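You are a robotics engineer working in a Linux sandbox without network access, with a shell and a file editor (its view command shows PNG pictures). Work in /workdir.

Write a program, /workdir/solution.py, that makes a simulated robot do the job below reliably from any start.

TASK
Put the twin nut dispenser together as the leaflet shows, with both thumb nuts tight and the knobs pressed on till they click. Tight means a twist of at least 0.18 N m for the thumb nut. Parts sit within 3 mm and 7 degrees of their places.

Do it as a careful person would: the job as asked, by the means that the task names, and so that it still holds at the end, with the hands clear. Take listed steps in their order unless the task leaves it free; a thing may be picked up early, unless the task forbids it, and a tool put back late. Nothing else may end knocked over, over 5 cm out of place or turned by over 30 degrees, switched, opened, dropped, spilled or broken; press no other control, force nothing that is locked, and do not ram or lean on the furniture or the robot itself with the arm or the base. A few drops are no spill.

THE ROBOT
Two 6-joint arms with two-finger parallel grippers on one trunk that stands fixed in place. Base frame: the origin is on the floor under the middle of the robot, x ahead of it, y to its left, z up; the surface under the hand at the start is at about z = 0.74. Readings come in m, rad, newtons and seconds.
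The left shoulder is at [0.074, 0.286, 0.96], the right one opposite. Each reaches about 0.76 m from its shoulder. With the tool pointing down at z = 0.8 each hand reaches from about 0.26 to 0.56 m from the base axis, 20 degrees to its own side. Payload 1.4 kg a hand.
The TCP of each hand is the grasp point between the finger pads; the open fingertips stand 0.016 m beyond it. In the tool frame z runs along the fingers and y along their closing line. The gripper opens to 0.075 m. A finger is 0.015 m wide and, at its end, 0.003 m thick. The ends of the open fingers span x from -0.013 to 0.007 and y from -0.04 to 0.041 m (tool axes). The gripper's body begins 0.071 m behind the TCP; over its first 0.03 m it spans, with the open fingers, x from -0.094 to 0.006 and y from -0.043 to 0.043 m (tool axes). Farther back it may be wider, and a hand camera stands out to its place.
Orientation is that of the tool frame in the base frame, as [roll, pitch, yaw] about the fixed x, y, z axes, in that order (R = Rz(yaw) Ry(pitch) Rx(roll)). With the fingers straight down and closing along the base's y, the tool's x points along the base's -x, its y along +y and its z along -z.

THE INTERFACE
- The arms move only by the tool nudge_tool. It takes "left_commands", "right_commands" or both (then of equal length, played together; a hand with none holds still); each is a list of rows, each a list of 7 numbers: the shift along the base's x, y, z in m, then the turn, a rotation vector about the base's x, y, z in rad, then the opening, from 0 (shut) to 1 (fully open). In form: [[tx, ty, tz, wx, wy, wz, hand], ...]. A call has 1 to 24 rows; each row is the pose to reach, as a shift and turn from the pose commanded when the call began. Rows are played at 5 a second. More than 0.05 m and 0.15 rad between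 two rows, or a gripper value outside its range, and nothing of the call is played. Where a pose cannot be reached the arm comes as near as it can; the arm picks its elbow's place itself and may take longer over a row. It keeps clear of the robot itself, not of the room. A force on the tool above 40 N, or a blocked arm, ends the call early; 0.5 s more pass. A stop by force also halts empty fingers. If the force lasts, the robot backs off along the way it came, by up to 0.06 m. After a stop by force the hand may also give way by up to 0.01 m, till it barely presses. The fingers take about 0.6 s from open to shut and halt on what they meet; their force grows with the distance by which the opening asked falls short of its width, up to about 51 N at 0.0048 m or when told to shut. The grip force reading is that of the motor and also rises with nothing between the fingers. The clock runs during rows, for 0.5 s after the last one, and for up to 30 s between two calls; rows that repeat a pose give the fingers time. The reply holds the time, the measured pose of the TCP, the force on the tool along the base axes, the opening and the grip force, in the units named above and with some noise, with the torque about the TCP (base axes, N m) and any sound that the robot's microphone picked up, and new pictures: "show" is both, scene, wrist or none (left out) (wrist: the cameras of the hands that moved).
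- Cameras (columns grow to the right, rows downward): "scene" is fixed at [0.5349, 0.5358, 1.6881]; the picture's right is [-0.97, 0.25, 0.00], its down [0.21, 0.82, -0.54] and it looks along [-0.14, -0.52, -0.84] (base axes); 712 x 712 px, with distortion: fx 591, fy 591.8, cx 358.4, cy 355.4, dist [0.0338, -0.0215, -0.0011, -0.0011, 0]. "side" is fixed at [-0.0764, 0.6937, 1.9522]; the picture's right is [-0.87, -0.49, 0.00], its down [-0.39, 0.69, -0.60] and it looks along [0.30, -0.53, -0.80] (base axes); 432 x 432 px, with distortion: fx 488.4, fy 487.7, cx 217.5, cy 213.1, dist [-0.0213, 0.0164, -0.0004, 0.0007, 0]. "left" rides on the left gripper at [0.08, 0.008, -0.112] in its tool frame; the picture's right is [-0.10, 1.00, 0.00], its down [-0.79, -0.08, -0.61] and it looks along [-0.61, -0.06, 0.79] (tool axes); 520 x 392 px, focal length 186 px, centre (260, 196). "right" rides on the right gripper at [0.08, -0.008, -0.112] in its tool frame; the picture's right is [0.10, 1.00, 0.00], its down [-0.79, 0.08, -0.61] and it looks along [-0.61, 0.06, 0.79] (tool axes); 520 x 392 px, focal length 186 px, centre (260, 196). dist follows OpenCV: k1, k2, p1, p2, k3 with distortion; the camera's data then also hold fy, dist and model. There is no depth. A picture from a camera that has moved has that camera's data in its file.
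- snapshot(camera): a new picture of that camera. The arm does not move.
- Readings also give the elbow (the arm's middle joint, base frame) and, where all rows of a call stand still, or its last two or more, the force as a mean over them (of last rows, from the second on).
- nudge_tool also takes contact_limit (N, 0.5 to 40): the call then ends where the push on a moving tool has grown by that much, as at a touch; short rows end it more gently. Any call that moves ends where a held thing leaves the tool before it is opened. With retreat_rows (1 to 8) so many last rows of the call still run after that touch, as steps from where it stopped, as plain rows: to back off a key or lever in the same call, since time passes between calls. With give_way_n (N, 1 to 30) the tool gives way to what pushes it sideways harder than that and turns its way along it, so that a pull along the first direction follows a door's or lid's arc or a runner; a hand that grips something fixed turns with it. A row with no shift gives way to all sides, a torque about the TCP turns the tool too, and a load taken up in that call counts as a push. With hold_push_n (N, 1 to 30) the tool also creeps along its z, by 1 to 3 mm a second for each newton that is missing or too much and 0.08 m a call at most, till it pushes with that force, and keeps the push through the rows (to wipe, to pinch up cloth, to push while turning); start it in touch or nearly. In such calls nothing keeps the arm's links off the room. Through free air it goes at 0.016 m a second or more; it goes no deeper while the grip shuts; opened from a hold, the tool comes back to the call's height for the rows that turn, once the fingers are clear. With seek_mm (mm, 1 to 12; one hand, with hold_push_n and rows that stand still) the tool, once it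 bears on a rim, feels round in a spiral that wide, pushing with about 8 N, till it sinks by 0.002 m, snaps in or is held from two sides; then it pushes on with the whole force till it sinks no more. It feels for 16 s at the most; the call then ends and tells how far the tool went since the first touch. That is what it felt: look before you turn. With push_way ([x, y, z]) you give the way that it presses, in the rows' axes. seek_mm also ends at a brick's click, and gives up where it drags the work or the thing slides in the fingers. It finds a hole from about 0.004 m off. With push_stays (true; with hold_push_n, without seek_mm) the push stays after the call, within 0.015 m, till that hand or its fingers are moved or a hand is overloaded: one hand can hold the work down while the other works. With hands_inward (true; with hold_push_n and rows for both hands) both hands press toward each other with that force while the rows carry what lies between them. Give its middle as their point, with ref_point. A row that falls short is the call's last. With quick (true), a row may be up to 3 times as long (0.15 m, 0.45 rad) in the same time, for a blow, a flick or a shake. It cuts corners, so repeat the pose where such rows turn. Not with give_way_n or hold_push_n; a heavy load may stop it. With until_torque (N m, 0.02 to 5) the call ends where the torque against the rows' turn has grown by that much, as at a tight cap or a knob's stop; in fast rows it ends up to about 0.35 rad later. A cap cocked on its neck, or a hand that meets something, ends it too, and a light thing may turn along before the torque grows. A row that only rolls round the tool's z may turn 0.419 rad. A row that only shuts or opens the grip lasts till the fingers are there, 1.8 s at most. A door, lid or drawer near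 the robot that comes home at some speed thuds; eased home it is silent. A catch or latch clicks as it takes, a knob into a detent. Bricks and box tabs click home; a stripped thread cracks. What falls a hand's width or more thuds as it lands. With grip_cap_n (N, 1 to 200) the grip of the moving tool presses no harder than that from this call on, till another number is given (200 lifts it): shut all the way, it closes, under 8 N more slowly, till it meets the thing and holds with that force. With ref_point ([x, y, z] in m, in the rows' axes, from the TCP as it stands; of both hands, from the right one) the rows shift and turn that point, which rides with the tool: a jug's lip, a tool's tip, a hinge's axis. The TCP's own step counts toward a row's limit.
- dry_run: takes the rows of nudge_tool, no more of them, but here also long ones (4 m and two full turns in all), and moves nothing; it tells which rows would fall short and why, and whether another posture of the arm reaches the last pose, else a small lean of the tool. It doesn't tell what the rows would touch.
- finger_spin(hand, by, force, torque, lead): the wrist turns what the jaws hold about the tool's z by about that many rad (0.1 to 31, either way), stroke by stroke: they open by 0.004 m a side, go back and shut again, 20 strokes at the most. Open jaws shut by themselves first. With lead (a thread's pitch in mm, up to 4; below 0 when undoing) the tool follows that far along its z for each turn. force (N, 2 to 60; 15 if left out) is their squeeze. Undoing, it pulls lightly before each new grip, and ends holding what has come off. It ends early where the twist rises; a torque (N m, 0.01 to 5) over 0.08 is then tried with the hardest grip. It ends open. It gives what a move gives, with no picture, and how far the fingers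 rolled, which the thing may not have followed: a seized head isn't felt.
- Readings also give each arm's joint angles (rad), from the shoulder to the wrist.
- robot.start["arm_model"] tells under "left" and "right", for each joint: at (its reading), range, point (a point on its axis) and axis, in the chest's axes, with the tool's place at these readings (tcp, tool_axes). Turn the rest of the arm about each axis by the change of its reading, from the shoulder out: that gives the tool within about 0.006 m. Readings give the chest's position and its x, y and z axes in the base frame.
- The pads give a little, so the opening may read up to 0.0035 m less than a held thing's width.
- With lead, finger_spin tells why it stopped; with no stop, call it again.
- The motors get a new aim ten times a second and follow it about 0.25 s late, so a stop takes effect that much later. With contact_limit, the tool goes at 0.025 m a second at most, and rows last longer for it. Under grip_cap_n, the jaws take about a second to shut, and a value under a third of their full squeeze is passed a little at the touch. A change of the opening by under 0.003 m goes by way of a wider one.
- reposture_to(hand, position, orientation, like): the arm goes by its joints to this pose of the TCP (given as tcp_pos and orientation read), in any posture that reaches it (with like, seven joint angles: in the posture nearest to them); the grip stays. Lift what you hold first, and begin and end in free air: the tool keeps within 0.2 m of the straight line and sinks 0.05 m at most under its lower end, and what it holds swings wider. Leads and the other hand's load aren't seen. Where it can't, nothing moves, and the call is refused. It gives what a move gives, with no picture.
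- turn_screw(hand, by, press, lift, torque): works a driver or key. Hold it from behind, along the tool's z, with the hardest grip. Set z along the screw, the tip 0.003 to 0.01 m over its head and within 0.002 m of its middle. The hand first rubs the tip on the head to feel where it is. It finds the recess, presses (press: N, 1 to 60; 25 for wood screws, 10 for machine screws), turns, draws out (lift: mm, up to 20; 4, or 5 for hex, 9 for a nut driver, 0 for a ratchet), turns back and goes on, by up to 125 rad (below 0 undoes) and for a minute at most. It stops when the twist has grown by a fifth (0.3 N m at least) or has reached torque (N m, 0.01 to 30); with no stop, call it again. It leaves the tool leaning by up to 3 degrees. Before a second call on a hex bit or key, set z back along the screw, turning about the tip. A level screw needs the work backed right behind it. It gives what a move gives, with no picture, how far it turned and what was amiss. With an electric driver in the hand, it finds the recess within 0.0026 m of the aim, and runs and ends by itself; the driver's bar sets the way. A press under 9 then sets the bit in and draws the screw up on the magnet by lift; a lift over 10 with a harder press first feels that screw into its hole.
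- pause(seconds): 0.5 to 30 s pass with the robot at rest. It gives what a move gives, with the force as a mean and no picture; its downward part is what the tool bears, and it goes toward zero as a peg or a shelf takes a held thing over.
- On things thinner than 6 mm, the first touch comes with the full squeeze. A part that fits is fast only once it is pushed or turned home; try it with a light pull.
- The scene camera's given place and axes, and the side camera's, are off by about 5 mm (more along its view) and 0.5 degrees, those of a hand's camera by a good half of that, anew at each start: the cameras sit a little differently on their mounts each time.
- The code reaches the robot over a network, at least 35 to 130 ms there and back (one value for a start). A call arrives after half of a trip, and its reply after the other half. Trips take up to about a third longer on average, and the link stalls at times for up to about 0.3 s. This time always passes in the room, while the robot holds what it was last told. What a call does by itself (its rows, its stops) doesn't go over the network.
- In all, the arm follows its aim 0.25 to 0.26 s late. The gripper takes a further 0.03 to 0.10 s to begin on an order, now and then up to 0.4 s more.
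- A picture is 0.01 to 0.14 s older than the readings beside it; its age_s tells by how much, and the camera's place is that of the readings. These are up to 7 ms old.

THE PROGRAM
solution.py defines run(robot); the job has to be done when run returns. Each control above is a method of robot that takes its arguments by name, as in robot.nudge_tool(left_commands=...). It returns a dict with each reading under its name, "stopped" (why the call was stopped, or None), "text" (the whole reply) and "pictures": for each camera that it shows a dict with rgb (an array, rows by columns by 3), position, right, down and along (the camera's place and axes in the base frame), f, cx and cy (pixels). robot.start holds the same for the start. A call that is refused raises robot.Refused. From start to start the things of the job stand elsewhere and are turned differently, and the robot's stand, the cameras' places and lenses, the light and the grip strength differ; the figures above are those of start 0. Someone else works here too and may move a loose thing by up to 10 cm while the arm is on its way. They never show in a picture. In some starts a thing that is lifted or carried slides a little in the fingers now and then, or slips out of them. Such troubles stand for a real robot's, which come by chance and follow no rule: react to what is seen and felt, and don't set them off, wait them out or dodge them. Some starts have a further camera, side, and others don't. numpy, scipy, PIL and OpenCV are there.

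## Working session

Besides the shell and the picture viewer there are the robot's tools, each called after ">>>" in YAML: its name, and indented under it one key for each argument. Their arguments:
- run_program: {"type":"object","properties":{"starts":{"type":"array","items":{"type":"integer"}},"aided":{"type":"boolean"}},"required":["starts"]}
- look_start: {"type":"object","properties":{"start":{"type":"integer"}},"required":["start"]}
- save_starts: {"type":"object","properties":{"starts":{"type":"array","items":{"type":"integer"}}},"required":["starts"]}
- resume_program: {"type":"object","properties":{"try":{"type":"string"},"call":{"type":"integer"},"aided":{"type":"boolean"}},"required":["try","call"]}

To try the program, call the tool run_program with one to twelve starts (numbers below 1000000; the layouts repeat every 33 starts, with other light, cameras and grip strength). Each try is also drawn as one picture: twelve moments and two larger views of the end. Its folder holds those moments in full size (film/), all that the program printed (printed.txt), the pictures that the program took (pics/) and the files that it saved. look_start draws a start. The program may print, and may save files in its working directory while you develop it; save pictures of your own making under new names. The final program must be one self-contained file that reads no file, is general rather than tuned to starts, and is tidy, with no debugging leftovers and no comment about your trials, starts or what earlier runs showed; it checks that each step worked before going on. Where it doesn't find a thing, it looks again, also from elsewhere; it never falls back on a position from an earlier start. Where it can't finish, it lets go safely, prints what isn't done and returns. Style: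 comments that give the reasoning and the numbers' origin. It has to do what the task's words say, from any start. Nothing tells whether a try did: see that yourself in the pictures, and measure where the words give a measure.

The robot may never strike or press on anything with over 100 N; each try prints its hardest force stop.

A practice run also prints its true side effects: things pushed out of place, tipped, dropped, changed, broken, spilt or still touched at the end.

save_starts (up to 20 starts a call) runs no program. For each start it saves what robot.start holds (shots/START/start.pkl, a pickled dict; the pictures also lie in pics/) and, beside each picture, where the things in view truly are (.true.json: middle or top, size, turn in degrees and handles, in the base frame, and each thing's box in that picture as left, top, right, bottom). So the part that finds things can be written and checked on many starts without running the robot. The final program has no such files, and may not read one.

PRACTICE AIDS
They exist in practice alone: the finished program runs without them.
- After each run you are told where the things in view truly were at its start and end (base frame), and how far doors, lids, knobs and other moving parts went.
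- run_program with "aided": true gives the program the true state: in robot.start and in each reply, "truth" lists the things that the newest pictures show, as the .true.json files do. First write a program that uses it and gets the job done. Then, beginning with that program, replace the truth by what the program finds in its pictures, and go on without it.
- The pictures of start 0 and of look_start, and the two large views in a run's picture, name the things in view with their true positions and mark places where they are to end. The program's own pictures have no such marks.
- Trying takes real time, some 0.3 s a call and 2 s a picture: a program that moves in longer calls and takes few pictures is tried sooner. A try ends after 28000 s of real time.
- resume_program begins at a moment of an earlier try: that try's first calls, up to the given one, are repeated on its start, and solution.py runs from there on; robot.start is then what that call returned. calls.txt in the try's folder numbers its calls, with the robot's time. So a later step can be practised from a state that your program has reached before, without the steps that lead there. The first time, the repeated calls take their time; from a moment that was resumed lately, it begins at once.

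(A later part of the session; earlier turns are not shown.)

```bash
cd /workdir && cat src/80_job.py
```

```text
# ------------------------------------------------------------------ the job

# The radius that the stand sweeps as it turns.
SWEPT = 0.152


class Job(Hands):
    def __init__(self, robot):
        super().__init__(robot, World(robot.start))
        # Holds that have been tried, parts that have been put down on the way, and those sought in vain.
        self.shunned, self.detours, self.sought = [], [], []
        self.tight, self.turns = [], 0

        def pair(kinds, x, y, z, entry):
            return [Seat(kind, self.world.stand, at(s * x, y, z), entry) for s, kind in zip((-1, 1), kinds)]

        # The seats, step by step as the leaflet has them. Left is at -x. A nut slides on as far as its thread.
        wheels, hoppers = pair([WHEEL] * 2, STATION, 0, 124.2, 31), pair([HOPPER] * 2, STATION, 0, 130, 8)
        self.steps = [
            pair([CUP] * 2, STATION, 0, DECK, 7),
            [Seat(PLATE, self.world.stand, at(0, 0, POST_TOP), STUD_TOP - POST_TOP)],
            pair([NUT] * 2, STUD, 0, STUD_TOP - 6, 6),
            pair([HOUSING] * 2, STATION, 0, PLATE_TOP - 23, 23),
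            wheels,
            [Seat(KNOB, seat, at(0, -32, 0) @ hinge(0, np.pi / 2), 12.7) for seat in wheels],
            hoppers,
            [Seat(kind, seat, at(0, 0, 100), 8) for kind, seat in zip((RED_LID, GREEN_LID), hoppers)],
            pair(TICKETS, STATION, -57, DECK, 10)]
        self.seats = sum(self.steps, [])
        # A ticket cannot be taken up from the table, so it changes hands in a slot or in the rack.
        self.pockets = self.steps[-1] + [Seat(b.kind, b.parent, b.local, 10) for b in self.world.kit if b.kind in TICKETS]

    def loose(self, *kinds):
        return [b for b in self.world.bodies if b.kind in kinds and all(seat.body is not b for seat in self.seats)]

    def lying(self):
        """The parts that are still on the table."""
        return [body for body in self.loose(*{seat.kind for seat in self.seats}) if not body.parent]

    def unfilled(self, steps):
        return [(seat.kind, seat.pose()) for seats in steps for seat in seats if not seat.body]

    def match(self, seats):
        """Plans for the parts and their seats, the best first: twins go where the two of them get most easily.
        The harder ticket goes first, while the other's slot is free to help."""
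        plans = {body: Carriage(self.world, body, self.shunned) for seat in seats for body in self.loose(seat.kind)}
        costs = {(body, seat): min(plans[body].direct(seat), 6 + 9 * np.isinf(plans[body].taking).all())
                 for seat in seats for body in self.loose(seat.kind)}

        def total(pair):
            others = sum(cost for (b, s), cost in costs.items() if b is not pair[0] and s is not pair[1])
            return (0.99 if pair[0].kind in TICKETS else 1.01) * costs[pair] + others

        return [(plans[body], seat) for body, seat in sorted(costs, key=total)]

    def fetch(self, body, arm, grip, here):
        self.world.belief.attach(body, body.parent, here)
        self.shunned.append((body, arm, grip))
        self.pick(arm, body, grip)

    def carry(self, body, arm, grip, here, there, seat):
        self.fetch(body, arm, grip, here)
        if seat.parent:
            seat.local = inverse(seat.parent.pose()) @ there
            self.insert(arm, seat)
        else:
            self.put_down(arm, there)

    def put_away(self, arm):
        """Empties a hand: a ticket goes back where it came from, anything else to the nearest good place."""
        body = arm.held
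        if body.kind in TICKETS and body.source:
            return self.insert(arm, body.source)
        plan = Carriage(self.world, body, grips=[arm.grip])
        k = plan.holds.index((arm, arm.grip))
        costs, poses = min(map(plan.costs, plan.stations(toppled=body.fallen)),
                           key=lambda table: table[0][k] + norm((table[1][k] - body.pose())[:3, 3]))
        self.put_down(arm, poses[k])

    def set_aside(self, body, taboo=None):
        """Takes a part to a free place, from which it can be fetched even when the dispenser is whole."""
        plan = Carriage(self.world, body, self.shunned).suppose(extra=self.unfilled(self.steps))
        stations = plan.stations(taboo)
        cost, *leg = plan.first_leg(stations) if stations and self.detours.count(body) < 3 else [np.inf]
        if np.isfinite(cost):
            self.carry(body, *leg)
            self.detours.append(body)
        return np.isfinite(cost)

    def foresee(self):
        """Sets aside a part that the growing dispenser would shut in. Tells whether there was one."""
        for k, seats in enumerate(self.steps):
            gone = self.loose(*{seat.kind for seat in sum(self.steps[:k], [])})
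            for body in self.loose(*{seat.kind for seat in seats}):
                if not body.parent and norm(body.middle() - self.world.stand.middle()) < 0.3:
                    plan = Carriage(self.world, body)
                    later = plan.suppose(gone, self.unfilled(self.steps[:k + 1])).ease(plan.place)
                    if later > max(2.5, plan.taking.min() + 1) and self.set_aside(body):
                        return True
        return False

    def unblock(self, plan, seat):
        """Sets aside a part that is in the hand's way to another one, or to its seat. Tells whether there was one."""
        for place in plan.place, seat:
            cost, point = plan.suppose().ease(place), place.pose()[:3, 3]
            for body in self.lying() if cost > 3.5 else ():
                if (body is not plan.body and norm(body.middle() - point) < 0.3
                        and plan.suppose([body]).ease(place) < min(cost, 12) - 2 and self.set_aside(body, (point, 0.2))):
                    return True
        plan.suppose()
        return False

    def rake(self, body):
        """One move toward getting at a low part that lies out of reach: an open hopper is set over it (over a lid's
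        handle) and draws it nearer. Tells whether there was a way."""
        world, plan, pose = self.world, Carriage(self.world, body), body.pose()
        foot = TABLE + (0.018 if body.kind in LIDS else 0.006)

        def passes(kind, start, drag):
            # The shapes are raised a little, so that the table does not count.
            points = apply(shifted(start, 0.008 * EZ), skin(kind))
            return plan.rooms[0].distance(points + np.linspace(0, 1, 12)[:, None, None] * drag).min() > 0.007

        drags = [length * T[:3, 0] for length in (0.07, 0.12, 0.17, 0.23) for T in hinge(2, np.arange(48) * 7.5 * DEG)]
        ends = sorted((plan.ease(Seat(body.kind, None, shifted(pose, drag * 0.85))) + 8 * norm(drag), k)
                      for k, drag in enumerate(drags) if passes(body.kind, pose, drag))
        hoods = [planar(*body.middle()[:2], foot, yaw) for yaw in np.arange(9) * 20 * DEG]
        goals = [Seat(HOPPER, None, hood, drag=drags[k]) for cost, k in ends if cost < 5 for hood in hoods
                 if passes(HOPPER, hood, drags[k])][:30]
        legs = [(hopper, *Carriage(world, hopper, self.shunned, GRIPS[HOPPER] + RAKE_GRIPS).first_leg(goals, 3))
                for hopper in self.lying() if hopper.kind is HOPPER and goals]
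        hopper, cost, arm, grip, here, there, seat = min(legs, key=lambda leg: leg[1], default=[np.inf] * 7)
        if np.isinf(cost):
            return False
        self.detours.append(body)
        if seat.drag is None:
            self.carry(hopper, arm, grip, here, there, seat)
        else:
            self.fetch(hopper, arm, grip, here)
            self.draw(arm, body, there, seat.drag)
            self.put_away(arm)
            body.trust = 0
        return True

    def gather(self):
        """Rakes in a part that hardly any grip reaches, even with the other loose parts gone. Tells whether it did."""
        for body in self.lying():
            if body.kind in (NUT, KNOB, *LIDS) and self.detours.count(body) < 5:
                plan = Carriage(self.world, body)
                if plan.taking.min() > 5.5 and plan.suppose(self.lying()).ease(plan.place) > 5.5 and self.rake(body):
                    return True
        return False

    def advance(self, seats):
        """Carries one part one leg of its way."""
        world = self.world
        # All that may be in the way is looked for, but only what is needed now has to be found.
        others = [body for body in world.missing() if body not in self.sought]
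        self.locate(others, needed=False)
        self.sought += [body for body in others if not body.trust]
        self.locate([world.stand] + [body for body in world.kit if body.kind in [seat.kind for seat in seats]])
        if self.foresee() or self.gather():
            return
        for plan, seat in self.match(seats):
            body = plan.body
            if self.unblock(plan, seat):
                return
            cost, *leg = plan.first_leg([seat], 3 + 2 * self.detours.count(body), self.pockets * (body.kind in TICKETS))
            if np.isfinite(cost):
                self.carry(body, *leg)
                if leg[-1] is seat:
                    seat.body = body
                else:
                    self.detours.append(body)
                return
        raise Trouble("no grip takes the %s to its place" % seats[0].kind.name)

    def face_front(self):
        """One move toward a stand that faces the robot: it turns round the nearest point that has room for that."""
        world = self.world
        self.turns += 1
        self.locate([world.stand])
        pose = world.stand.pose()
        turn, here = wrap(-np.pi / 2 - yaw_of(pose)), pose[:2, 3]
        grid = here + np.mgrid[-0.1:0.045:0.01, -0.08:0.085:0.01].reshape(2, -1).T
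        free = {b: KDTree(apply(b.pose(), skin(b.kind))[:, :2]).query(grid)[0] - SWEPT for b in world.bodies
                if not b.parent and b is not world.stand}
        cost = np.linalg.norm(grid - here, axis=1) / 0.03 + 30 * ramp(grid[:, 0] - world.table[0], 0.13, 0.08)
        # Far from the arms, a hand has to lean over and cannot turn far.
        cost += 6 * ramp(np.min([np.linalg.norm(grid - arm.foot[:2], axis=1) for arm in world.arms.values()], 0), 0.46, 0.6)
        cost += sum((30 if body.kind in SCENERY else 3) * ramp(room, 0.022, 0) for body, room in free.items())
        for body, room in free.items():
            if room[cost.argmin()] < 0.008 and body.kind not in SCENERY and self.set_aside(body, (grid[cost.argmin()], SWEPT + 0.02)):
                return
        turns = np.linspace(0, turn, 2 + int(abs(turn) / (8 * DEG)))
        places = here + np.outer(ramp(abs(turns), 0, 22 * DEG), grid[cost.argmin()] - here)
        self.twirl(np.array([planar(*place, TABLE, yaw_of(pose) + t) for place, t in zip(places, turns)]))

    def screw(self, seat):
        nut = seat.body
        bottom = Seat(NUT, seat.parent, shifted(seat.local, -6 * MM * EZ))
        self.locate([self.world.stand])
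        tight, height = self.tighten(nut, bottom), bottom.offset(nut)[2]
        if height > 4.5 * MM:
            seat.body = None
            raise Trouble("the thumb nut has not caught its thread")
        if not tight or height > 2.5 * MM:
            raise Trouble("the thumb nut is not tight")
        self.tight.append(seat)
        seat.local = bottom.local
        self.world.belief.impose(nut, bottom.pose(), spread(0.3, (0.5, 0.5, np.inf)), bottom.pose())

    def recover(self):
        """After a mishap: empties the hands and takes them clear."""
        for arm in self.world.arms.values():
            body, seat, arm.load = arm.held, arm.target, np.zeros(6)
            if body and not arm.holds() and seat and norm(seat.offset(body)[:2]) < 0.012:
                # It may have dropped into its seat; if so, it is taken from there and put in properly.
                self.leave(arm, seat)
            elif body and not arm.holds():
                arm.held = None
                self.world.mislay(body)
                self.fingers(arm, arm.grip.opening)
            elif not body and arm.opening == 0:
                self.let_go(arm, min(arm.width + 0.016, OPEN))
                self.withdraw(arm)
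            if arm.astray:
                self.travel(arm, polar(arm, *PARK))
                self.regain(arm)
            if arm.held:
                self.put_away(arm)
        for seat in self.seats:
            if seat.body and not seat.body.parent:
                seat.body = None

    def undone(self):
        return [seat for seat in self.seats if not seat.body or (seat.kind is NUT and seat not in self.tight)]

    def proceed(self):
        """Makes the next move in the leaflet's order."""
        undone = self.undone()
        seats = next([seat for seat in step if seat in undone] for step in self.steps if undone[0] in step)
        screwed = [seat for seat in seats if seat.body]
        # Knobs and tickets go on from the front, so the stand has to face the robot. The plate gives a hold
        # to turn it by until the housings cover it.
        askew = abs(wrap(yaw_of(self.world.stand.pose()) + np.pi / 2)) > (12 if self.turns else 45) * DEG
        if screwed:
            self.screw(screwed[0])
        elif seats[0].kind is HOUSING and len(seats) == 2 and askew and self.turns < 14:
            self.face_front()
        else:
            self.advance(seats)

    def assemble(self):
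        """Goes on, clearing up after each mishap, for as long as that gets the work further."""
        self.survey()
        least, patience, last = np.inf, 0, Trouble("the parts do not get to their places")
        while self.undone():
            if len(self.undone()) < least:
                least, patience = len(self.undone()), 30
            if patience <= 0:
                raise last
            try:
                self.recover()
                self.proceed()
                patience -= 1
            except Trouble as trouble:
                last, patience = trouble, patience - 3

    def finish(self):
        """Leaves the hands empty and clear of the work."""
        for _ in range(4):
            try:
                self.recover()
                return self.park(*self.world.arms.values())
            except Trouble as trouble:
                print("While clearing up: %s." % trouble)


def run(robot):
    cv2.setNumThreads(1)
    job = Job(robot)
    try:
        job.assemble()
        print("The dispenser is put together.")
    except Trouble as trouble:
        print("Not finished: %s. Still to do: %s." % (trouble, ", ".join(seat.kind.name for seat in job.undone())))
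    job.finish()
```

```bash
cd /workdir && cat src/70_hands.py
```

```text
# ------------------------------------------------------------------ taking and placing parts

# For each part: the squeeze (N); how near (mm, along its x and y) it is brought to its seat before it is let in,
# which is a little under half of what the seat and its chamfers catch; and the rounds of feeling for the seat,
# which are few where that is loose itself.
HANDLING = {STAND: (200,), CUP: (15, 1.0, 1.0, 3), PLATE: (38, 0.8, 0.8, 4), NUT: (30, 0.7, 0.7, 6),
            HOUSING: (25, 1.1, 1.1, 6), WHEEL: (18, 1.4, 0.8, 3), KNOB: (38, 0.8, 0.8, 3), HOPPER: (25, 1.1, 1.1, 4),
            **dict.fromkeys(LIDS, (25, 1.2, 1.2, 3)), **dict.fromkeys(TICKETS, (10, 0.7, 0.9, 4))}
GAP = 4 * MM


class Hands(Eyes):
    def approach(self, arm, body, grip):
        """Brings the open fingers round a part, having seen from just above it that it is still there."""
        def above(margin):
            T = body.pose() @ grip.T
            top = apply(body.pose(), body.kind.mesh.points)[:, 2].max()
            return shifted(T, (max(top - apply(T, (0, 0, 0.016))[2], 0) + margin) * EZ + out)

        # To the wall of a hopper that lies on its side, one finger has to go in by the opening.
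        out = 0.03 * body.pose()[:3, 2] * (body.kind is HOPPER and body.toppled() and grip.width < 5 * MM)
        self.use(arm)
        expected, lost = body.middle(), self.world.missing()
        self.travel(arm, above(0.025), grip.opening, show="wrist")
        quality = self.look(arm.name, body).get(body, 1)
        if quality < 0.4 and not body.parent:
            body.trust = 0
            body.refuted.append(expected)
        elif quality < 0.25 and body.kind not in TICKETS:
            self.world.mislay(body)
        if self.world.missing() != lost:
            self.world.discover(self.view, 0.55)
            raise Trouble("something has been moved")
        if self.world.review(self.view, body) or norm(body.middle() - expected) > 0.02:
            raise Trouble("the %s lies otherwise than it seemed" % body.kind.name)
        self.line(arm, above(0.008), shifted(body.pose() @ grip.T, out), body.pose() @ grip.T)
        self.steer(arm, body.pose() @ grip.T, np.eye(4), spread((2, 3, 1.8), 3), tries=3)
        if norm((body.pose() @ grip.T - arm.pose())[:3, 3]) > 8 * MM:
            self.withdraw(arm)
            arm.astray = True
            raise Trouble("the fingers do not get round the " + body.kind.name)

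    def shut(self, arm, body, grip, harder=0):
        self.fingers(arm, 0, grip_cap_n=HANDLING[body.kind][0] + harder)
        if abs(arm.width - grip.width) > min(4 * MM, 0.6 * grip.width):
            self.world.stir(body)
            raise Trouble("the fingers missed the " + body.kind.name)

    def pick(self, arm, body, grip):
        self.approach(arm, body, grip)
        self.shut(arm, body, grip, 0.6 * HANDLING[body.kind][0] * (body.toppled() and body.kind in (HOPPER, HOUSING)))
        body.source = body.parent and Seat(body.kind, body.parent, body.local, 10)
        self.world.take(arm, body, grip)
        self.line(arm, shifted(arm.pose(), 0.035 * (body.source.pose()[:3, 2] if body.source else EZ)), show="wrist")
        self.watch(arm, 0.2)

    def watch(self, arm, slide, *others):
        """Looks at the held part, which may have slid a little."""
        self.world.stir(arm.held, slide)
        return self.look(arm.name, arm.held, *others).get(arm.held, 1)

    def let_go(self, arm, opening):
        """Opens the fingers once the arm has stopped pushing."""
        arm.held, arm.load = None, np.zeros(6)
        self.play(arm, [arm.q + arm.sag] * 2, [0, opening])

    def put_down(self, arm, pose):
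        body = arm.held
        self.travel(arm, shifted(pose, 0.025 * EZ) @ inverse(body.local), show="wrist")
        self.watch(arm, 0.3)
        self.line(arm, shifted(pose, -3 * MM * EZ) @ inverse(body.local), speed=0.25, free=False)
        place = shifted(pose, (body.pose() - pose)[:3, 3] * (1, 1, 0))
        self.let_go(arm, arm.grip.ajar)
        self.world.lay(body, place, 3, 3)
        body.trust = self.world.SURE
        self.withdraw(arm, show="wrist")
        if self.look(arm.name, body).get(body, 1) < 0.4:
            self.world.mislay(body)

    def draw(self, arm, body, pose, drag):
        """Sets the hopper in the hand over a body, at this pose, and draws the body over the table with it."""
        hopper, expected = arm.held, body.middle()
        self.travel(arm, shifted(pose, 0.035 * EZ) @ inverse(hopper.local), show="wrist")
        self.watch(arm, 0.3, body)
        pose = shifted(pose, (body.middle() - expected) * (1, 1, 0))
        for shift in 0.028 * EZ, *np.linspace(0 * drag, drag, 2 + int(norm(drag) / 0.04)):
            self.line(arm, shifted(pose, shift) @ inverse(hopper.local), speed=0.3)
            self.steer(arm, shifted(pose, shift), hopper.local, spread((3, 3, 2), 3), tries=2)
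        # The body trails at the hopper's wall.
        self.world.lay(body, shifted(body.pose(), drag * (1 - 0.015 / norm(drag))), 12, 0)
        self.line(arm, shifted(arm.pose(), 0.045 * EZ))

    @staticmethod
    def aim(arm, seat, height):
        """The tool's pose that holds its part this far out of the seat."""
        return seat.pose() @ frame(height * EZ) @ inverse(arm.held.local)

    @staticmethod
    def stroke(arm):
        """The joints' turns that take the held part a metre along its z. A joint that moves stops a little off its
        aim and spoils what it has been steered to, so as few take part as keep the stroke fairly straight.
        Upward, the shoulder does it alone."""
        pose = arm.held.pose()
        J, weights = arm.steering(pose), np.array([1, 1, 30, 0.05, 0.05, 0.05])

        def plan(joints):
            A = J[:, joints] * weights[:, None]
            turn = np.linalg.solve(A.T @ A + 1e-4 * np.eye(len(joints)), A[2]) @ np.eye(6)[joints]
            turn /= (J @ turn)[2]
            scatter = (J[:2] - np.outer(J[:2] @ turn, J[2]))[:, joints] * SCATTER[joints]
            return norm(np.r_[scatter.ravel(), 2 * MM * J[:2] @ turn, 0.3 * MM * J[3:5] @ turn]), turn

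        return min(map(plan, [[1]] if pose[2, 2] > 0.7 else SUBSETS), key=lambda entry: entry[0])[1]

    def line_up(self, arm, seat, stroke, aside):
        """Brings the held part to just before its seat, by eye, and gives the point that it is aimed at. One camera
        judges distance worst, so after a miss the part is brought aside (mm) along the line of sight."""
        kind = seat.kind
        x, y = HANDLING[kind][1:3]
        size = kind.radius / MM
        slack = spread((x, y, 1.8), np.array([min(1.5 / size, 0.035)] * 2 + [1.2 * y / size if kind.period else 0.3]) / DEG)
        sight = apply(inverse(seat.pose()), self.world.cameras[arm.name].pose()[:3, 3]) * (1, 1, 0)
        mouth = frame(seat.entry * EZ + aside * MM * sight / norm(sight))
        self.line(arm, self.aim(arm, seat, seat.entry + GAP + 2 * MM), speed=0.3)
        self.steer(arm, seat.pose() @ mouth, arm.held.local, 2 * slack, stroke, GAP, 2)
        for _ in range(3):
            self.watch(arm, 0.12, seat.parent)
            if self.steer(arm, seat.pose() @ mouth, arm.held.local, slack, stroke, GAP, 6) < 4 * MM:
                break
        return mouth[:2, 3]

    def rub(self, arm, seat, aim, depth, rounds, push=2.5):
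        """Drags the held part round the aim in a widening spiral, with a light push (N), till it has sunk to this depth.
        After 6 rounds the spiral is 4 mm wide. A part with corners is also twisted to and fro."""
        J, stroke, t = arm.steering(arm.held.pose()), self.stroke(arm), np.arange(10 * rounds)[:, None]
        give = J / STIFFNESS
        turns = np.linalg.solve(give[:3] @ J[:3].T, give[:3])[:2]
        size, out, ahead = 0.15 + t / 70, np.c_[np.cos(0.8 * t), np.sin(0.8 * t)], np.c_[-np.sin(0.8 * t), np.cos(0.8 * t)]
        path = arm.q + (4 * MM * size * out + aim - seat.offset(arm.held)[:2]) @ turns
        # The commands lead by the joints' friction and the rim's. Joints that stand still are made ready to go down.
        lead = np.clip(2 * ahead @ turns - 0.6 * np.sign(stroke) * (abs(stroke) > 0.7), -1, 1) * arm.band * (0.7 + 0.6 * size)
        loads = 0.6 * push * size * ahead @ give[:2] - push * give[2] + 0.2 * np.sin(1.9 * t) * give[5] * (seat.kind.period > 0)
        for commands in np.split(path + arm.sag + lead + loads, rounds):
            if seat.offset(arm.held)[2] > depth:
                self.play(arm, commands)
        return seat.offset(arm.held)[2] <= depth

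    def enter(self, arm, seat, stroke, aim):
        """Lets the part into the mouth of its seat, and feels for it if the part comes down on the rim."""
        self.follow(arm, [arm.q + stroke * (seat.entry - seat.offset(arm.held)[2] - 6 * MM)], 0.12, free=False)
        depth = max(seat.entry - 3.5 * MM, seat.offset(arm.held)[2] - 3 * MM)
        return self.rub(arm, seat, aim, depth, HANDLING[seat.kind][3])

    def sink(self, arm, seat):
        """Takes a part that has entered to the bottom of its seat."""
        for shake in False, True:
            if shake:
                self.rub(arm, seat, (0, 0), MM, 2, 3.5)
            self.line(arm, self.aim(arm, seat, -3 * MM), speed=0.25, free=False, show="wrist")
            quality = self.watch(arm, 0.3, seat.parent)
            offset = seat.offset(arm.held)
            if offset[2] < 3 * MM:
                break
        # What is this far in and upright will drop the rest of the way.
        return (-4 * MM < offset[2] < max(3 * MM, seat.entry - 0.014) and norm(offset[:2]) < 4.5 * MM
                and seat.tilt(arm.held) < 12 * DEG and quality > 0.35)

    def press(self, arm, seat, aim):
        """Slides a knob along its shaft and presses till it clicks; from about 9 N on the stand would tip.
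        The wheel has 3 mm of play behind it, so a knob that stops far short of that has met the shaft's end."""
        home = self.aim(arm, seat, -3 * MM)
        self.line(arm, home, speed=0.15, free=False)
        if not self.rub(arm, seat, aim, 2 * MM, HANDLING[KNOB][3]):
            return False
        # The knob only takes when it is square to the shaft, so it is rocked (degrees) as the push (N) grows.
        for push, *rock in (1.5, 0, 0), (3, 0, 0), (3, 3, 0), (3, -3, 0), (3, 0, 3), (3, 0, -3), (5, 0, 0):
            if "snap" in self.heard:
                break
            # The shaft is 26 mm over the plate and its end 69 mm before the housing's back edge, so a level push
            # would tip the housing. It has to slope down by more than that ratio.
            J, up = arm.steering(arm.held.pose())[:3], seat.pose()[2, :3]
            arm.load = -push * (EZ + 0.5 * up) @ J / STIFFNESS
            goal = home @ arm.held.local @ turned(np.r_[rock, 0] * DEG) @ inverse(arm.held.local)
            self.line(arm, goal, speed=0.15, free=False)
        arm.load = np.zeros(6)
        return "snap" in self.heard

    def insert(self, arm, seat):
        body, arm.target, self.heard = arm.held, seat, ""
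        self.travel(arm, self.aim(arm, seat, seat.entry + HOVER), show="wrist")
        self.watch(arm, 0.25, seat.parent)
        for aside in 0, 1.5, -1.5, 0, 3, -3:
            if not self.world.stand.trust:
                raise Trouble("the stand has been moved")
            stroke = self.stroke(arm)
            aim = self.line_up(arm, seat, stroke, aside)
            if self.enter(arm, seat, stroke, aim) and (self.press(arm, seat, aim) if seat.kind is KNOB else self.sink(arm, seat)):
                break
            out = seat.entry + 0.012 - seat.offset(body)[2]
            self.line(arm, shifted(arm.pose(), out * seat.pose()[:3, 2]), speed=0.3, show="wrist")
            self.world.stir(seat.parent, 0.2)
            self.watch(arm, 0.6, seat.parent)
        else:
            raise Trouble("the %s does not go in" % seat.kind.name)
        self.leave(arm, seat)

    def leave(self, arm, seat):
        """Lets go of a part at its seat, and sees that it sits there."""
        body, loose = arm.held, (2, 8, 2) if seat.kind is WHEEL else 2
        self.let_go(arm, arm.grip.ajar)
        body.parent, body.local = seat.parent, seat.local
        self.world.belief.forget(body, spread(1.5, loose))
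        self.withdraw(arm, show="both")
        quality = self.look(arm.name, body).get(body, 1)
        best, least = max(quality, self.look("scene").get(body, 0)), 0.7 if "thud" in self.heard else 0.5
        if best < least:
            self.park(arm)
            best = max(best, self.look("scene", body).get(body, 0), self.look(arm.name, body).get(body, 0))
        offset = seat.offset(body)
        if best < least:
            self.world.mislay(body)
            raise Trouble("the %s is not in its seat" % body.kind.name)
        askew = offset[2] > 3.5 * MM or norm(offset[:2]) > 4.5 * MM or seat.tilt(body) > 7 * DEG
        if askew and quality > 0.6 and seat.kind is not KNOB:
            raise Trouble("the %s sits askew" % body.kind.name)
        self.world.belief.impose(body, seat.pose(), spread((1.2, 1.2, 0.4), np.multiply(loose, (0.5, 0.7, 1))), seat.pose())

    def sweep(self, nut):
        """The arm, grip and stretch of yaws that turn a nut the farthest in one stroke, clockwise from above."""
        best, yaws = (0.5,), -np.arange(48) * 15 * DEG
        for arm in self.world.arms.values():
            room = Room(self.world, arm, [nut], other_arm=False)
            for grip in GRIPS[NUT]:
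                poses = nut.pose() @ hinge(2, yaws) @ grip.T
                costs = np.tile(posture_cost(room, poses[:24], [0 * EZ, 0.035 * EZ], grip.opening), 2)
                onward = (costs[1:] < 2.5) & (abs(np.diff(arm.solve(poses)[0], axis=0)).max(1) < 0.5)
                for first in np.flatnonzero(costs[:24] < 2.5):
                    steps = np.argmin(np.r_[onward[first:first + 14], False])
                    worth = steps - grip.tilt / 12 - costs[first:first + steps + 1].mean()
                    if steps > 1 and worth + 9 > best[0]:
                        best = worth + 9, arm, grip, yaws[first], steps * 15 * DEG
        if len(best) == 1:
            raise Trouble("no room to turn the thumb nut")
        return best[1:]

    def swing(self, arm, nut, grip, start, end, speed, rise=0.0):
        """Commands that take the tool round a nut from one yaw to another, in an arch that rises so high."""
        turns = hinge(2, np.linspace(start, end, 15))
        turns[1:-1, 2, 3] = rise
        path = self.paced(arm, arm.solve(nut.pose() @ turns @ grip.T)[0], speed)
        return self.led(arm, [*path, path[-1]])

    def tighten(self, nut, bottom):
        """Screws a nut down its 6 turns of 1 mm, till the twist is 0.25 N m more than the joints' friction shows.
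        The pads slip on its knurl at 0.2 to 0.6 N m, which is too little to turn the stand or strip the thread.

        Slipping pads soon roll off the nut, so the last turns go bit by bit, and the twist is read after each."""
        arm, grip, first, span = self.sweep(nut)
        self.world.belief.attach(nut, nut.parent, nut.pose() @ hinge(2, first))
        self.approach(arm, nut, grip)
        left, twists, slips = bottom.offset(nut)[2] / MM, [], 0
        # In an arm that is stretched out, fast joints read as a large force.
        pace = 1 - 0.25 * ramp(grip.tilt, 24, 42)
        while True:
            # After a slip, the pads press harder and stop at another place of the knurl.
            self.shut(arm, nut, grip, 3 * min(slips, 3))
            near, width = slips or left - span / (2 * np.pi) < 0.5, arm.width
            yaws = np.linspace((20, 28, 13)[slips % 3] * DEG, span, int(span / (45 * DEG)) + 1) if near else [span]
            for start, end in zip([0, *yaws], yaws):
                self.play(arm, self.swing(arm, nut, grip, -start, -end, 1.6 if near else 2.1), quick=True)
                left -= (end - start) / (2 * np.pi)
                twists.append(self.reply[arm.name + "_moment"][2])
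                if twists[-1] > 0.19 or arm.width < width - 1.8 * MM:
                    slips += 1
                    break
            nut.local[2, 3] = bottom.local[2, 3] + max(left, 0) * MM
            tight = twists[-1] > 0.25 + np.clip(np.median(twists), 0.06, 0.11)
            if tight or left < -2.5 or slips > 15:
                break
            self.play(arm, [arm.command, *self.swing(arm, nut, grip, -end, 0, 2.7 * pace, 4 * MM)], grip.opening, quick=True)
            self.steer(arm, nut.pose() @ grip.T, np.eye(4), spread((2.5, 3, 2.2), 4), tries=2)
        self.let_go(arm, grip.opening)
        self.world.stir(self.world.stand, 0.15)
        self.world.belief.loosen(nut, spread((0, 0, 2), 0))
        self.withdraw(arm, show="both")
        self.look(arm.name, self.world.stand)
        return tight

    def grasp_for(self, poses):
        """The arm and grip that can follow the stand through the most of these poses, and through how many."""
        stand, best = self.world.stand, (-np.inf, None, None, 0)
        for arm in self.world.arms.values():
            room = Room(self.world, arm, [b for b in self.world.bodies if b.root() is stand], other_arm=False)
            for grip in GRIPS[STAND]:
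                costs = posture_cost(room, poses @ grip.T, [0 * EZ, 0.045 * EZ], grip.opening)
                smooth = abs(np.diff(arm.solve(poses @ grip.T)[0], axis=0)).max(1) < 0.4
                count = np.argmin(np.r_[(costs < 2) & np.r_[True, smooth], False])
                if count > 1 and count - abs(grip.tilt) / 6 - costs[:count].mean() > best[0]:
                    best = count - abs(grip.tilt) / 6 - costs[:count].mean(), arm, grip, count
        if not best[1]:
            raise Trouble("no grip can turn the stand")
        return best[1:]

    def twirl(self, poses):
        """Slides the stand through as many of these poses as one grip allows. It weighs over 2 kg, too much to carry,
        so the hand takes 12 N of that off the table and leads by the friction that is left."""
        stand, flat = self.world.stand, [0, 1, 5]
        arm, grip, count = self.grasp_for(poses)
        self.approach(arm, stand, grip)
        self.shut(arm, stand, grip)
        hold = inverse(stand.pose()) @ arm.pose()
        wrench = np.array([0, 0, 12, 0, 0, np.sign(difference(poses[1], poses[0])[5])], float)
        for piece in np.array_split(poses[1:count], count // 2):
            path, J = arm.solve(piece @ hold)[0], arm.steering(frame(stand.pose()[:3, 3]))
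            arm.load = wrench @ J / STIFFNESS
            self.follow(arm, path, 0.6, free=False)
            wrench[flat] += 0.6 * np.linalg.solve(J[flat] / STIFFNESS @ J[flat].T, J[flat] @ (path[-1] - arm.q))
            pose = arm.pose() @ inverse(hold)
            self.world.lay(stand, planar(*pose[:2, 3], TABLE, yaw_of(pose)), 6, 5)
        self.play(arm, np.linspace(arm.command, arm.q + arm.sag, 5))
        self.let_go(arm, grip.opening)
        self.withdraw(arm, show="both")
        self.look(arm.name, stand)
        self.look("scene", stand)
```

```bash
cd /workdir && cat src/35_search.py src/40_world.py
```

```text
# ------------------------------------------------------------------ finding parts

def colours(view, kind, pose, others):
    """The share of a part's visible surface that has its colour in the picture, and the share that is visible."""
    local = apply(inverse(view.T) @ pose, kind.specks + 0.08 * (kind.middle - kind.specks))
    pixels = view.pixels(local)
    framed = view.inside(pixels) & (local[:, 2] > 0.01)
    depth, _, stuff, owner = cast(view, [(kind.mesh, pose), *others, *view.blockers], pixels[framed])
    clear = CLEAR in kind.speck_stuff
    if clear:
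        stuff[owner < 0], owner[owner < 0] = CLEAR, 0
    shown = (owner == 0) & (stuff != VAGUE)
    looks = [view.looks[s][v, u] for s, (u, v) in zip(stuff[shown], np.rint(pixels[framed][shown]).astype(int))]
    # Another thing that shows through a clear part speaks neither for it nor against it.
    looks += [0.5] * np.sum(clear & (owner > 0) & (depth > local[framed, 2]))
    return np.mean(looks) if looks else 0, len(looks) / len(local)


def apron(kind, rest):
    """Points of the table just round a part that lies so, and the outward direction at each."""
    foot = cv2.convexHull((apply(rest, kind.mesh.points)[:, :2] / MM).astype(np.float32))[:, 0] * MM
    foot = np.vstack([foot, foot[0]])
    way = np.r_[0, np.cumsum(np.linalg.norm(np.diff(foot, axis=0), axis=1))]
    points = np.array([np.interp(np.arange(24) / 24 * way[-1], way, column) for column in foot.T]).T
    out = (np.roll(points, -1, 0) - np.roll(points, 1, 0))[:, ::-1] * (1, -1)
    out /= np.linalg.norm(out, axis=1, keepdims=True)
    return np.c_[points + 0.009 * out, np.zeros(24)], np.c_[out, np.zeros(24)]


# Turned by so many degrees, these parts look nearly the same.
RIVALS = {STAND.name: 180, WHEEL.name: 180, HOUSING.name: 90}


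class Search:
    """Looks for a part in what the known shapes leave of a view: first by colours, all over the table,
    then by edges at the likeliest places."""

    HIDDEN = 0.35

    def __init__(self, view, table, known):
        self.view, self.known = view, []
        self.looks = np.zeros((YELLOW + 1, *view.size[::-1]), np.float16)
        for stuff, look in view.looks.items():
            self.looks[stuff] = look
        self.pixels = np.mgrid[1:view.size[1]:3, 1:view.size[0]:3][::-1].transpose(1, 2, 0)
        x, y, _ = view.at_height(self.pixels.reshape(-1, 2), TABLE).T
        self.hide((x < table[0]) | (x > table[1]) | (y < table[2]) | (y > table[3]), (BLACK, WHITE, METAL, CLEAR))
        self.explain(view.blockers)
        self.known = []
        self.explain(known)

    def hide(self, mask, materials):
        """Makes these of the grid's pixels count neither for nor against a guess."""
        mask = np.pad(np.kron(mask.reshape(self.pixels.shape[:2]), np.ones((3, 3), np.uint8)), (0, 2))
        mask = cv2.dilate(mask[:self.view.size[1], :self.view.size[0]], np.ones((3, 3))) > 0
        for stuff in materials:
            self.looks[stuff, mask] = self.HIDDEN

    def explain(self, shapes):
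        self.known += shapes
        stuff = np.concatenate([cast(self.view, shapes, part, None)[2] for part in np.array_split(self.pixels.reshape(-1, 2), 8)])
        self.hide((stuff != NOTHING) & (stuff != CLEAR), self.view.looks)
        self.hide(stuff == CLEAR, (WHITE, METAL, CLEAR, WOOD))

    def look(self, points, stuff):
        local = apply(inverse(self.view.T), points).astype(np.float32)
        pixels = np.rint(self.view.pixels(local))
        inside = self.view.inside(pixels, 0) & (local[..., 2] > 0.01)
        u, v = np.moveaxis(np.where(inside[..., None], pixels, 0).astype(int), -1, 0)
        return np.where(inside, self.looks[stuff, v, u], self.HIDDEN)

    def guesses(self, kind, rest, yaws, region):
        """Poses on the table that put the part on its colours and wood before it, with their scores."""
        step = np.clip(kind.radius / 22, 0.004, 0.007)
        cells = np.mgrid[region[0]:region[1]:step, region[2]:region[3]:step, TABLE:1][..., 0].transpose(1, 2, 0)
        rest = shifted(rest, -apply(rest, kind.specks).mean(0) * (1, 1, 0))
        specks, (table, outward) = apply(rest, kind.specks), apron(kind, rest)
        coloured = self.look(cells + specks.mean(0), np.bincount(kind.speck_stuff).argmax()) > 0.5
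        cells = cells[cv2.dilate(np.uint8(coloured), np.ones((2 * int(0.5 * kind.radius / step) + 1,) * 2)) > 0]
        found = []
        for turn in hinge(2, yaws) if len(cells) else ():
            near = cells[self.look(cells[:, None] + apply(turn, specks[:8]), kind.speck_stuff[:8]).mean(1) > 0.3]
            round_it = near[:, None] + apply(turn, table)
            facing = ((self.view.T[:3, 3] - round_it) * apply(turn, outward)).sum(2) > -0.02
            score = (0.65 * self.look(near[:, None] + apply(turn, specks), kind.speck_stuff).mean(1)
                     + 0.35 * (self.look(round_it, WOOD) * facing).sum(1) / np.maximum(facing.sum(1), 1))
            for _ in range(4):
                if len(score) and score.max() > 0.42:
                    found.append((score.max(), shifted(turn @ rest, near[score.argmax()])))
                    score[np.linalg.norm(near - near[score.argmax()], axis=1) < 0.6 * kind.radius] = 0
        return found

    def check(self, kind, pose):
        """Moves a guess onto the picture's edges. Gives how well it fits there, from 0 to 1, and that pose."""
        view = self.view
        turn = np.clip(0.5 / kind.radius, 5, 8) if kind.period or pose[2, 2] < 0.9 else 0
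        sd = spread((4, 4, 0), 0) if kind is LEAFLET else spread(np.array([1, 1, 0]) * (4 + 50 * kind.radius), (0, 0, turn))
        for sigmas in (6, 4, 2.5)[kind.radius < 0.08:], (1.5,):
            outline, pivot = Outline(view, kind.mesh, pose, self.known), apply(pose, kind.middle)
            if outline.length[outline.plain].sum() < 20:
                return 0, pose
            step = anneal(lambda s, sigma: outline.rate(view, s, pivot, sigma), np.diag(sd ** 2), sigmas, 96)
            pose, sd = frame(pivot) @ stepped(step) @ shifted(pose, -pivot), sd / 3
        outline.update(view, pose)
        colour, visible = colours(view, kind, pose, self.known)
        return outline.support(view) * ramp(colour, 0.1, 0.6) * ramp(visible, 0.1, 0.6), pose

    def settle(self, kind, pose):
        """Like check, but also tries the turn that the part is easily taken for."""
        turns = [0, RIVALS[kind.name] * DEG] if kind.name in RIVALS and abs(pose[2, 2]) > 0.9 else [0]
        return max((self.check(kind, pose @ hinge(2, turn)) for turn in turns), key=lambda entry: entry[0])

    def find(self, kind, region, ways, yaws=None, most=8, refuted=()):
        """How well the likeliest pose of a part that lies in one of these ways fits, and that pose.
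        A place counts for less each time that it has been refuted."""
        found = [(0, 0, None)]
        for rest in ways:
            period = kind.period if abs(rest[2, 2]) > 0.9 else 2 * np.pi
            step = min(15 * DEG, 0.02 / kind.radius)
            guesses, tried = self.guesses(kind, rest, np.arange(0, period or step, step) if yaws is None else yaws, region), []
            for score, pose in sorted(guesses, key=lambda guess: -guess[0]):
                specks = apply(pose, kind.specks[:12])
                if len(tried) < most and all(np.linalg.norm(specks[:, None] - other, axis=2).min(1).max() > 0.25 * kind.radius
                                             or norm(specks.mean(0) - other[:12].mean(0)) > 0.5 * kind.radius for other in tried):
                    tried.append(apply(pose, kind.specks))
                    quality, pose = self.check(kind, pose)
                    weight = ramp(score, 0.2, 0.8) * 0.7 ** sum(norm(apply(pose, kind.middle) - p) < 0.015 for p in refuted)
                    found.append((quality * weight, weight, pose))
        quality, weight, pose = max(found, key=lambda entry: entry[0])
        if quality and kind.name in RIVALS:
            quality, pose = self.settle(kind, pose)
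            quality *= weight
        return quality, pose


# ------------------------------------------------------------------ the robot's picture of the room

# Large things first: what they explain of a picture is not mistaken for a smaller one.
KIT = [STAND, LEAFLET, PLATE, RED_LID, GREEN_LID, HOUSING, HOUSING, WHEEL, WHEEL, HOPPER, HOPPER, RACK, CUP, CUP,
       KNOB, KNOB, NUT, NUT]
# These run along the table, to within so many degrees.
FACING = {LEAFLET: 0, STAND: 49, RACK: 49}
# These are modelled only well enough to keep clear of them.
SCENERY = LEAFLET, RACK


class World:
    LOST, SURE = 0.22, 0.62

    def __init__(self, start):
        self.belief = Belief()
        self.arms = {name: self.belief.add(Arm(name, start), Arm.PRIOR) for name in ("left", "right")}
        for arm in self.arms.values():
            self.drift(arm, np.inf)
        self.cameras, self.woods, self.table = {}, {}, None
        self.kit = [self.belief.add(Body(kind, np.eye(4)), np.zeros(6)) for kind in KIT]
        self.stand, self.rack = self.of(STAND)[0], self.of(RACK)[0]
        for kind, x in (GREEN_TICKET, -43), (RED_TICKET, 43):
            self.kit.append(self.belief.add(Body(kind, at(x, 0, 8), self.rack), spread((3, 1, 0.3), (2, 0.2, 1.5))))

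    @property
    def bodies(self):
        """Those whose place is known."""
        return [body for body in self.kit if body.root().trust]

    def of(self, kind):
        return [body for body in self.kit if body.kind is kind]

    def missing(self, trust=0):
        return [body for body in self.kit if not body.parent and body.trust <= trust]

    def drift(self, arm, way):
        """After the tool has gone this way (m), less is known of its wobble."""
        kept = np.exp(-way / 0.15)
        slot = slice(arm.slot.start + 15, arm.slot.stop)
        P = self.belief.P
        P[slot] *= kept
        P[:, slot] *= kept
        P[slot, slot] += np.diag(Arm.WOBBLE ** 2 * (1 - kept ** 2))
        arm.errors[15:] *= kept

    def read(self, reply):
        for arm in self.arms.values():
            before = arm.told
            arm.read(reply)
            step = difference(arm.told, before)
            self.drift(arm, norm(step[:3]) + 0.2 * norm(step[3:]))

    def lay(self, body, pose, shift, turn):
        """The body lies on the table at about this pose (mm, degrees)."""
        body.parent, body.local = None, pose
        self.belief.forget(body, spread((shift, shift, 0.2), (0.1, 0.1, turn)), frame(body.middle()))

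    def mislay(self, body):
        """The body has fallen, somewhere near its last place."""
        self.lay(body, planar(*body.middle()[:2], TABLE + body.kind.rest, 0), 30, 0)
        body.trust, body.fallen = 0, True

    def take(self, arm, body, grip):
        """The body is between the pads now, and has squared itself to them."""
        tool = arm.pose()
        self.belief.attach(body, arm, body.pose())
        self.belief.loosen(body, spread((0.5, 5, 0.3), (4, 1, 8)), tool)
        self.belief.impose(body, tool @ inverse(grip.T), spread((np.inf, 0.8, np.inf), (1, np.inf, 1)), tool)
        arm.held, arm.grip, arm.target = body, grip, None

    def stir(self, body, size=1.0):
        """The body may have slid: between the pads, in its seat or on the table."""
        if isinstance(body.parent, Arm):
            # It slides where its weight or a seat pushes it, and swings about the line between the pads.
            pinch = body.parent.pose() @ PINCH
            self.belief.loosen(body, size * spread(0.5, (2, 9, 2)), pinch)
            self.belief.loosen(body, np.sqrt(size) * spread((0, 0, 5), 0), frame(pinch[:3, 3]))
            self.belief.loosen(body, size * spread((0, 0, 2), 0))
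        elif body.parent:
            self.belief.loosen(body, size * spread(3.5, 4))
        else:
            turn = min(10, 0.4 / body.kind.radius)
            self.belief.loosen(body, size * spread((8, 8, 0), (0, 0, turn)), frame(body.middle()))

    def view(self, name, picture):
        view, arm = View(picture), self.arms.get(name)
        if name not in self.cameras:
            # How far the cameras sit from their told places is given with the robot's description.
            mount = Node(inverse(arm.told) @ view.T, arm) if arm else Node(view.T)
            self.cameras[name] = self.belief.add(mount, spread(2.7, 0.3) if arm else spread((5, 5, 9), 0.5))
        view.camera = self.cameras[name]
        view.T = view.camera.pose()
        view.blockers = [TRUNK_SHAPE] + [shape for other in self.arms.values() for shape in other.shapes(other is arm)]
        wood = view.wood_colour()
        if wood is not None:
            self.woods[name] = wood
        view.classify(self.woods.get(name, np.array([165, 153, 122])))
        return view

    def fit(self, view, fingers=False):
        """Fits the bodies to a view. Gives, for each that it should show, how well it bears the body out and how
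        much that counts."""
        shown = [body for body in self.bodies if self.in_view(view, body)]
        fitted, blockers = [body for body in shown if body.kind not in SCENERY], view.blockers
        if fingers:
            meshes = [kind.mesh for kind in FINGERS]
            view.blockers = [s for s in blockers if s[0] not in meshes or norm(s[1][:3, 3] - view.T[:3, 3]) > 0.17]
            fitted += view.camera.parent.fingers()
        fit = Fit(self.belief, view, fitted, [body for body in shown if body not in fitted])
        view.blockers, seen, weight = blockers, {}, {}
        for body in [body for body in shown if body in fit.support]:
            colour, visible = colours(view, body.kind, body.pose(), [b.shape() for b in shown if b is not body])
            if visible > 0.25:
                seen[body] = fit.support[body] * ramp(colour, 0.1, 0.45)
                weight[body] = 0.6 * ramp(visible, 0.3, 0.8) * ramp(fit.length[body], 0, 120)
        return seen, weight

    def absorb(self, name, picture, watched=(), fingers=False):
        """Takes in a picture. The watched bodies are sought farther off if they do not fit where they were."""
        view = self.view(name, picture)
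        seen, weight = self.fit(view, fingers)
        arm = self.arms.get(name)
        slid = [body for body in watched if seen.get(body, 1) < (max(0.6, arm.fitted - 0.12) if arm and body is arm.held else 0.6)]
        for body in slid:
            self.stir(body)
        if slid:
            seen, weight = self.fit(view, fingers)
        if arm:
            arm.fitted = seen.get(arm.held, 0)
        # A picture that fits nothing may be at fault itself.
        if any(quality > Fit.GOOD and body.root() is not view.camera.root() for body, quality in seen.items()):
            for body in seen:
                judged = self.rack if body.parent is self.rack else body
                if judged.trust and not judged.parent:
                    judged.trust += weight[body] * (seen[body] - judged.trust) * (1 if judged is body else 0.5)
                    judged.trust *= judged.trust > self.LOST
        return view, seen

    @staticmethod
    def in_view(view, body):
        local = apply(inverse(view.T), body.middle())
        size = view.f * body.kind.radius / max(local[2], 0.02)
        return local[2] > -body.kind.radius and size > 6 and view.inside(view.pixels(local), -1.5 * size - 15)

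    def with_load(self, body):
        """One shape for a body and all that it carries."""
        parts = [(b.kind, inverse(body.pose()) @ b.pose()) for b in self.kit if b.root() is body]
        if len(parts) == 1:
            return body.kind
        return Kind(body.kind.name, [placed(solid, frame(T[:3, 3] / MM, T[:3, :3])) for kind, T in parts for solid in kind.solids])

    def refit(self, view, bodies):
        fitted = [body for body in self.bodies if body.root() in bodies and body.kind not in SCENERY]
        if fitted:
            Fit(self.belief, view, fitted, [body for body in self.bodies if body not in fitted])

    def review(self, view, body):
        """Corrects a bare body on the table if a close view shows that it lies otherwise. Tells whether it did."""
        if body.parent or self.with_load(body) is not body.kind or not (body.fallen or body.kind.name in RIVALS):
            return False
        search = Search(view, self.table, [b.shape() for b in self.bodies if b is not body])
        if body.fallen:
            region = np.repeat(body.middle()[:2], 2) + np.tile((-0.03, 0.03), 2)
            quality, pose = search.find(body.kind, region, rests(body.kind, True), most=5)
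            wrong = quality > max(Fit.GOOD, search.check(body.kind, body.pose())[0] + 0.06)
        else:
            quality, pose = search.settle(body.kind, body.pose())
            wrong = quality > Fit.GOOD and norm(difference(pose, body.pose())[3:]) > 1
        if wrong:
            self.lay(body, pose, 3, 3)
            self.refit(view, [body])
        return wrong

    def discover(self, view, least):
        """Places the missing bodies that fit the view at least so well, and doubtful ones that fit better elsewhere."""
        if self.table is None:
            self.table = view.table()
        search, found = None, []
        for body in self.missing(self.SURE):
            if body is not self.stand and not self.stand.trust:
                break
            if body.trust and body.kind in (STAND, LEAFLET):
                continue
            search = search or Search(view, self.table, [b.shape() for b in self.bodies])
            kind, region, limit = self.with_load(body), self.table.copy(), FACING.get(body.kind)
            yaws = None if limit is None else (np.arange(-limit, limit + 1, 7) - 90) * DEG
            (x, y), ways = self.stand.pose()[:2, 3], rests(body.kind, body.fallen)
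            if kind is LEAFLET:
                # It stands behind the stand. Its white is that of the wall, so only the wood round it places it.
                quality, pose = Search(view, (-9, 9, -9, 9), search.known).find(
                    kind, (x + 0.06, x + 0.25, y - 0.25, y + 0.25), ways, yaws, most=1)
            else:
                # Farther along the table lies somebody else's work.
                region[2:] = np.clip(region[2:], y - 0.7, y + 0.7) if self.stand.trust else region[2:]
                quality, pose = search.find(kind, region, ways, yaws, refuted=body.refuted)
            # These three have colours and sizes that nothing else has.
            quality = np.sqrt(quality) if body.kind in FACING else quality
            if quality > max(least, body.trust + 0.2):
                self.lay(body, pose, 12, 6 if kind.period or body.fallen else 0)
                body.trust = quality
                found.append(body)
                search.explain([(kind.mesh, pose)])
        self.refit(view, found)
```

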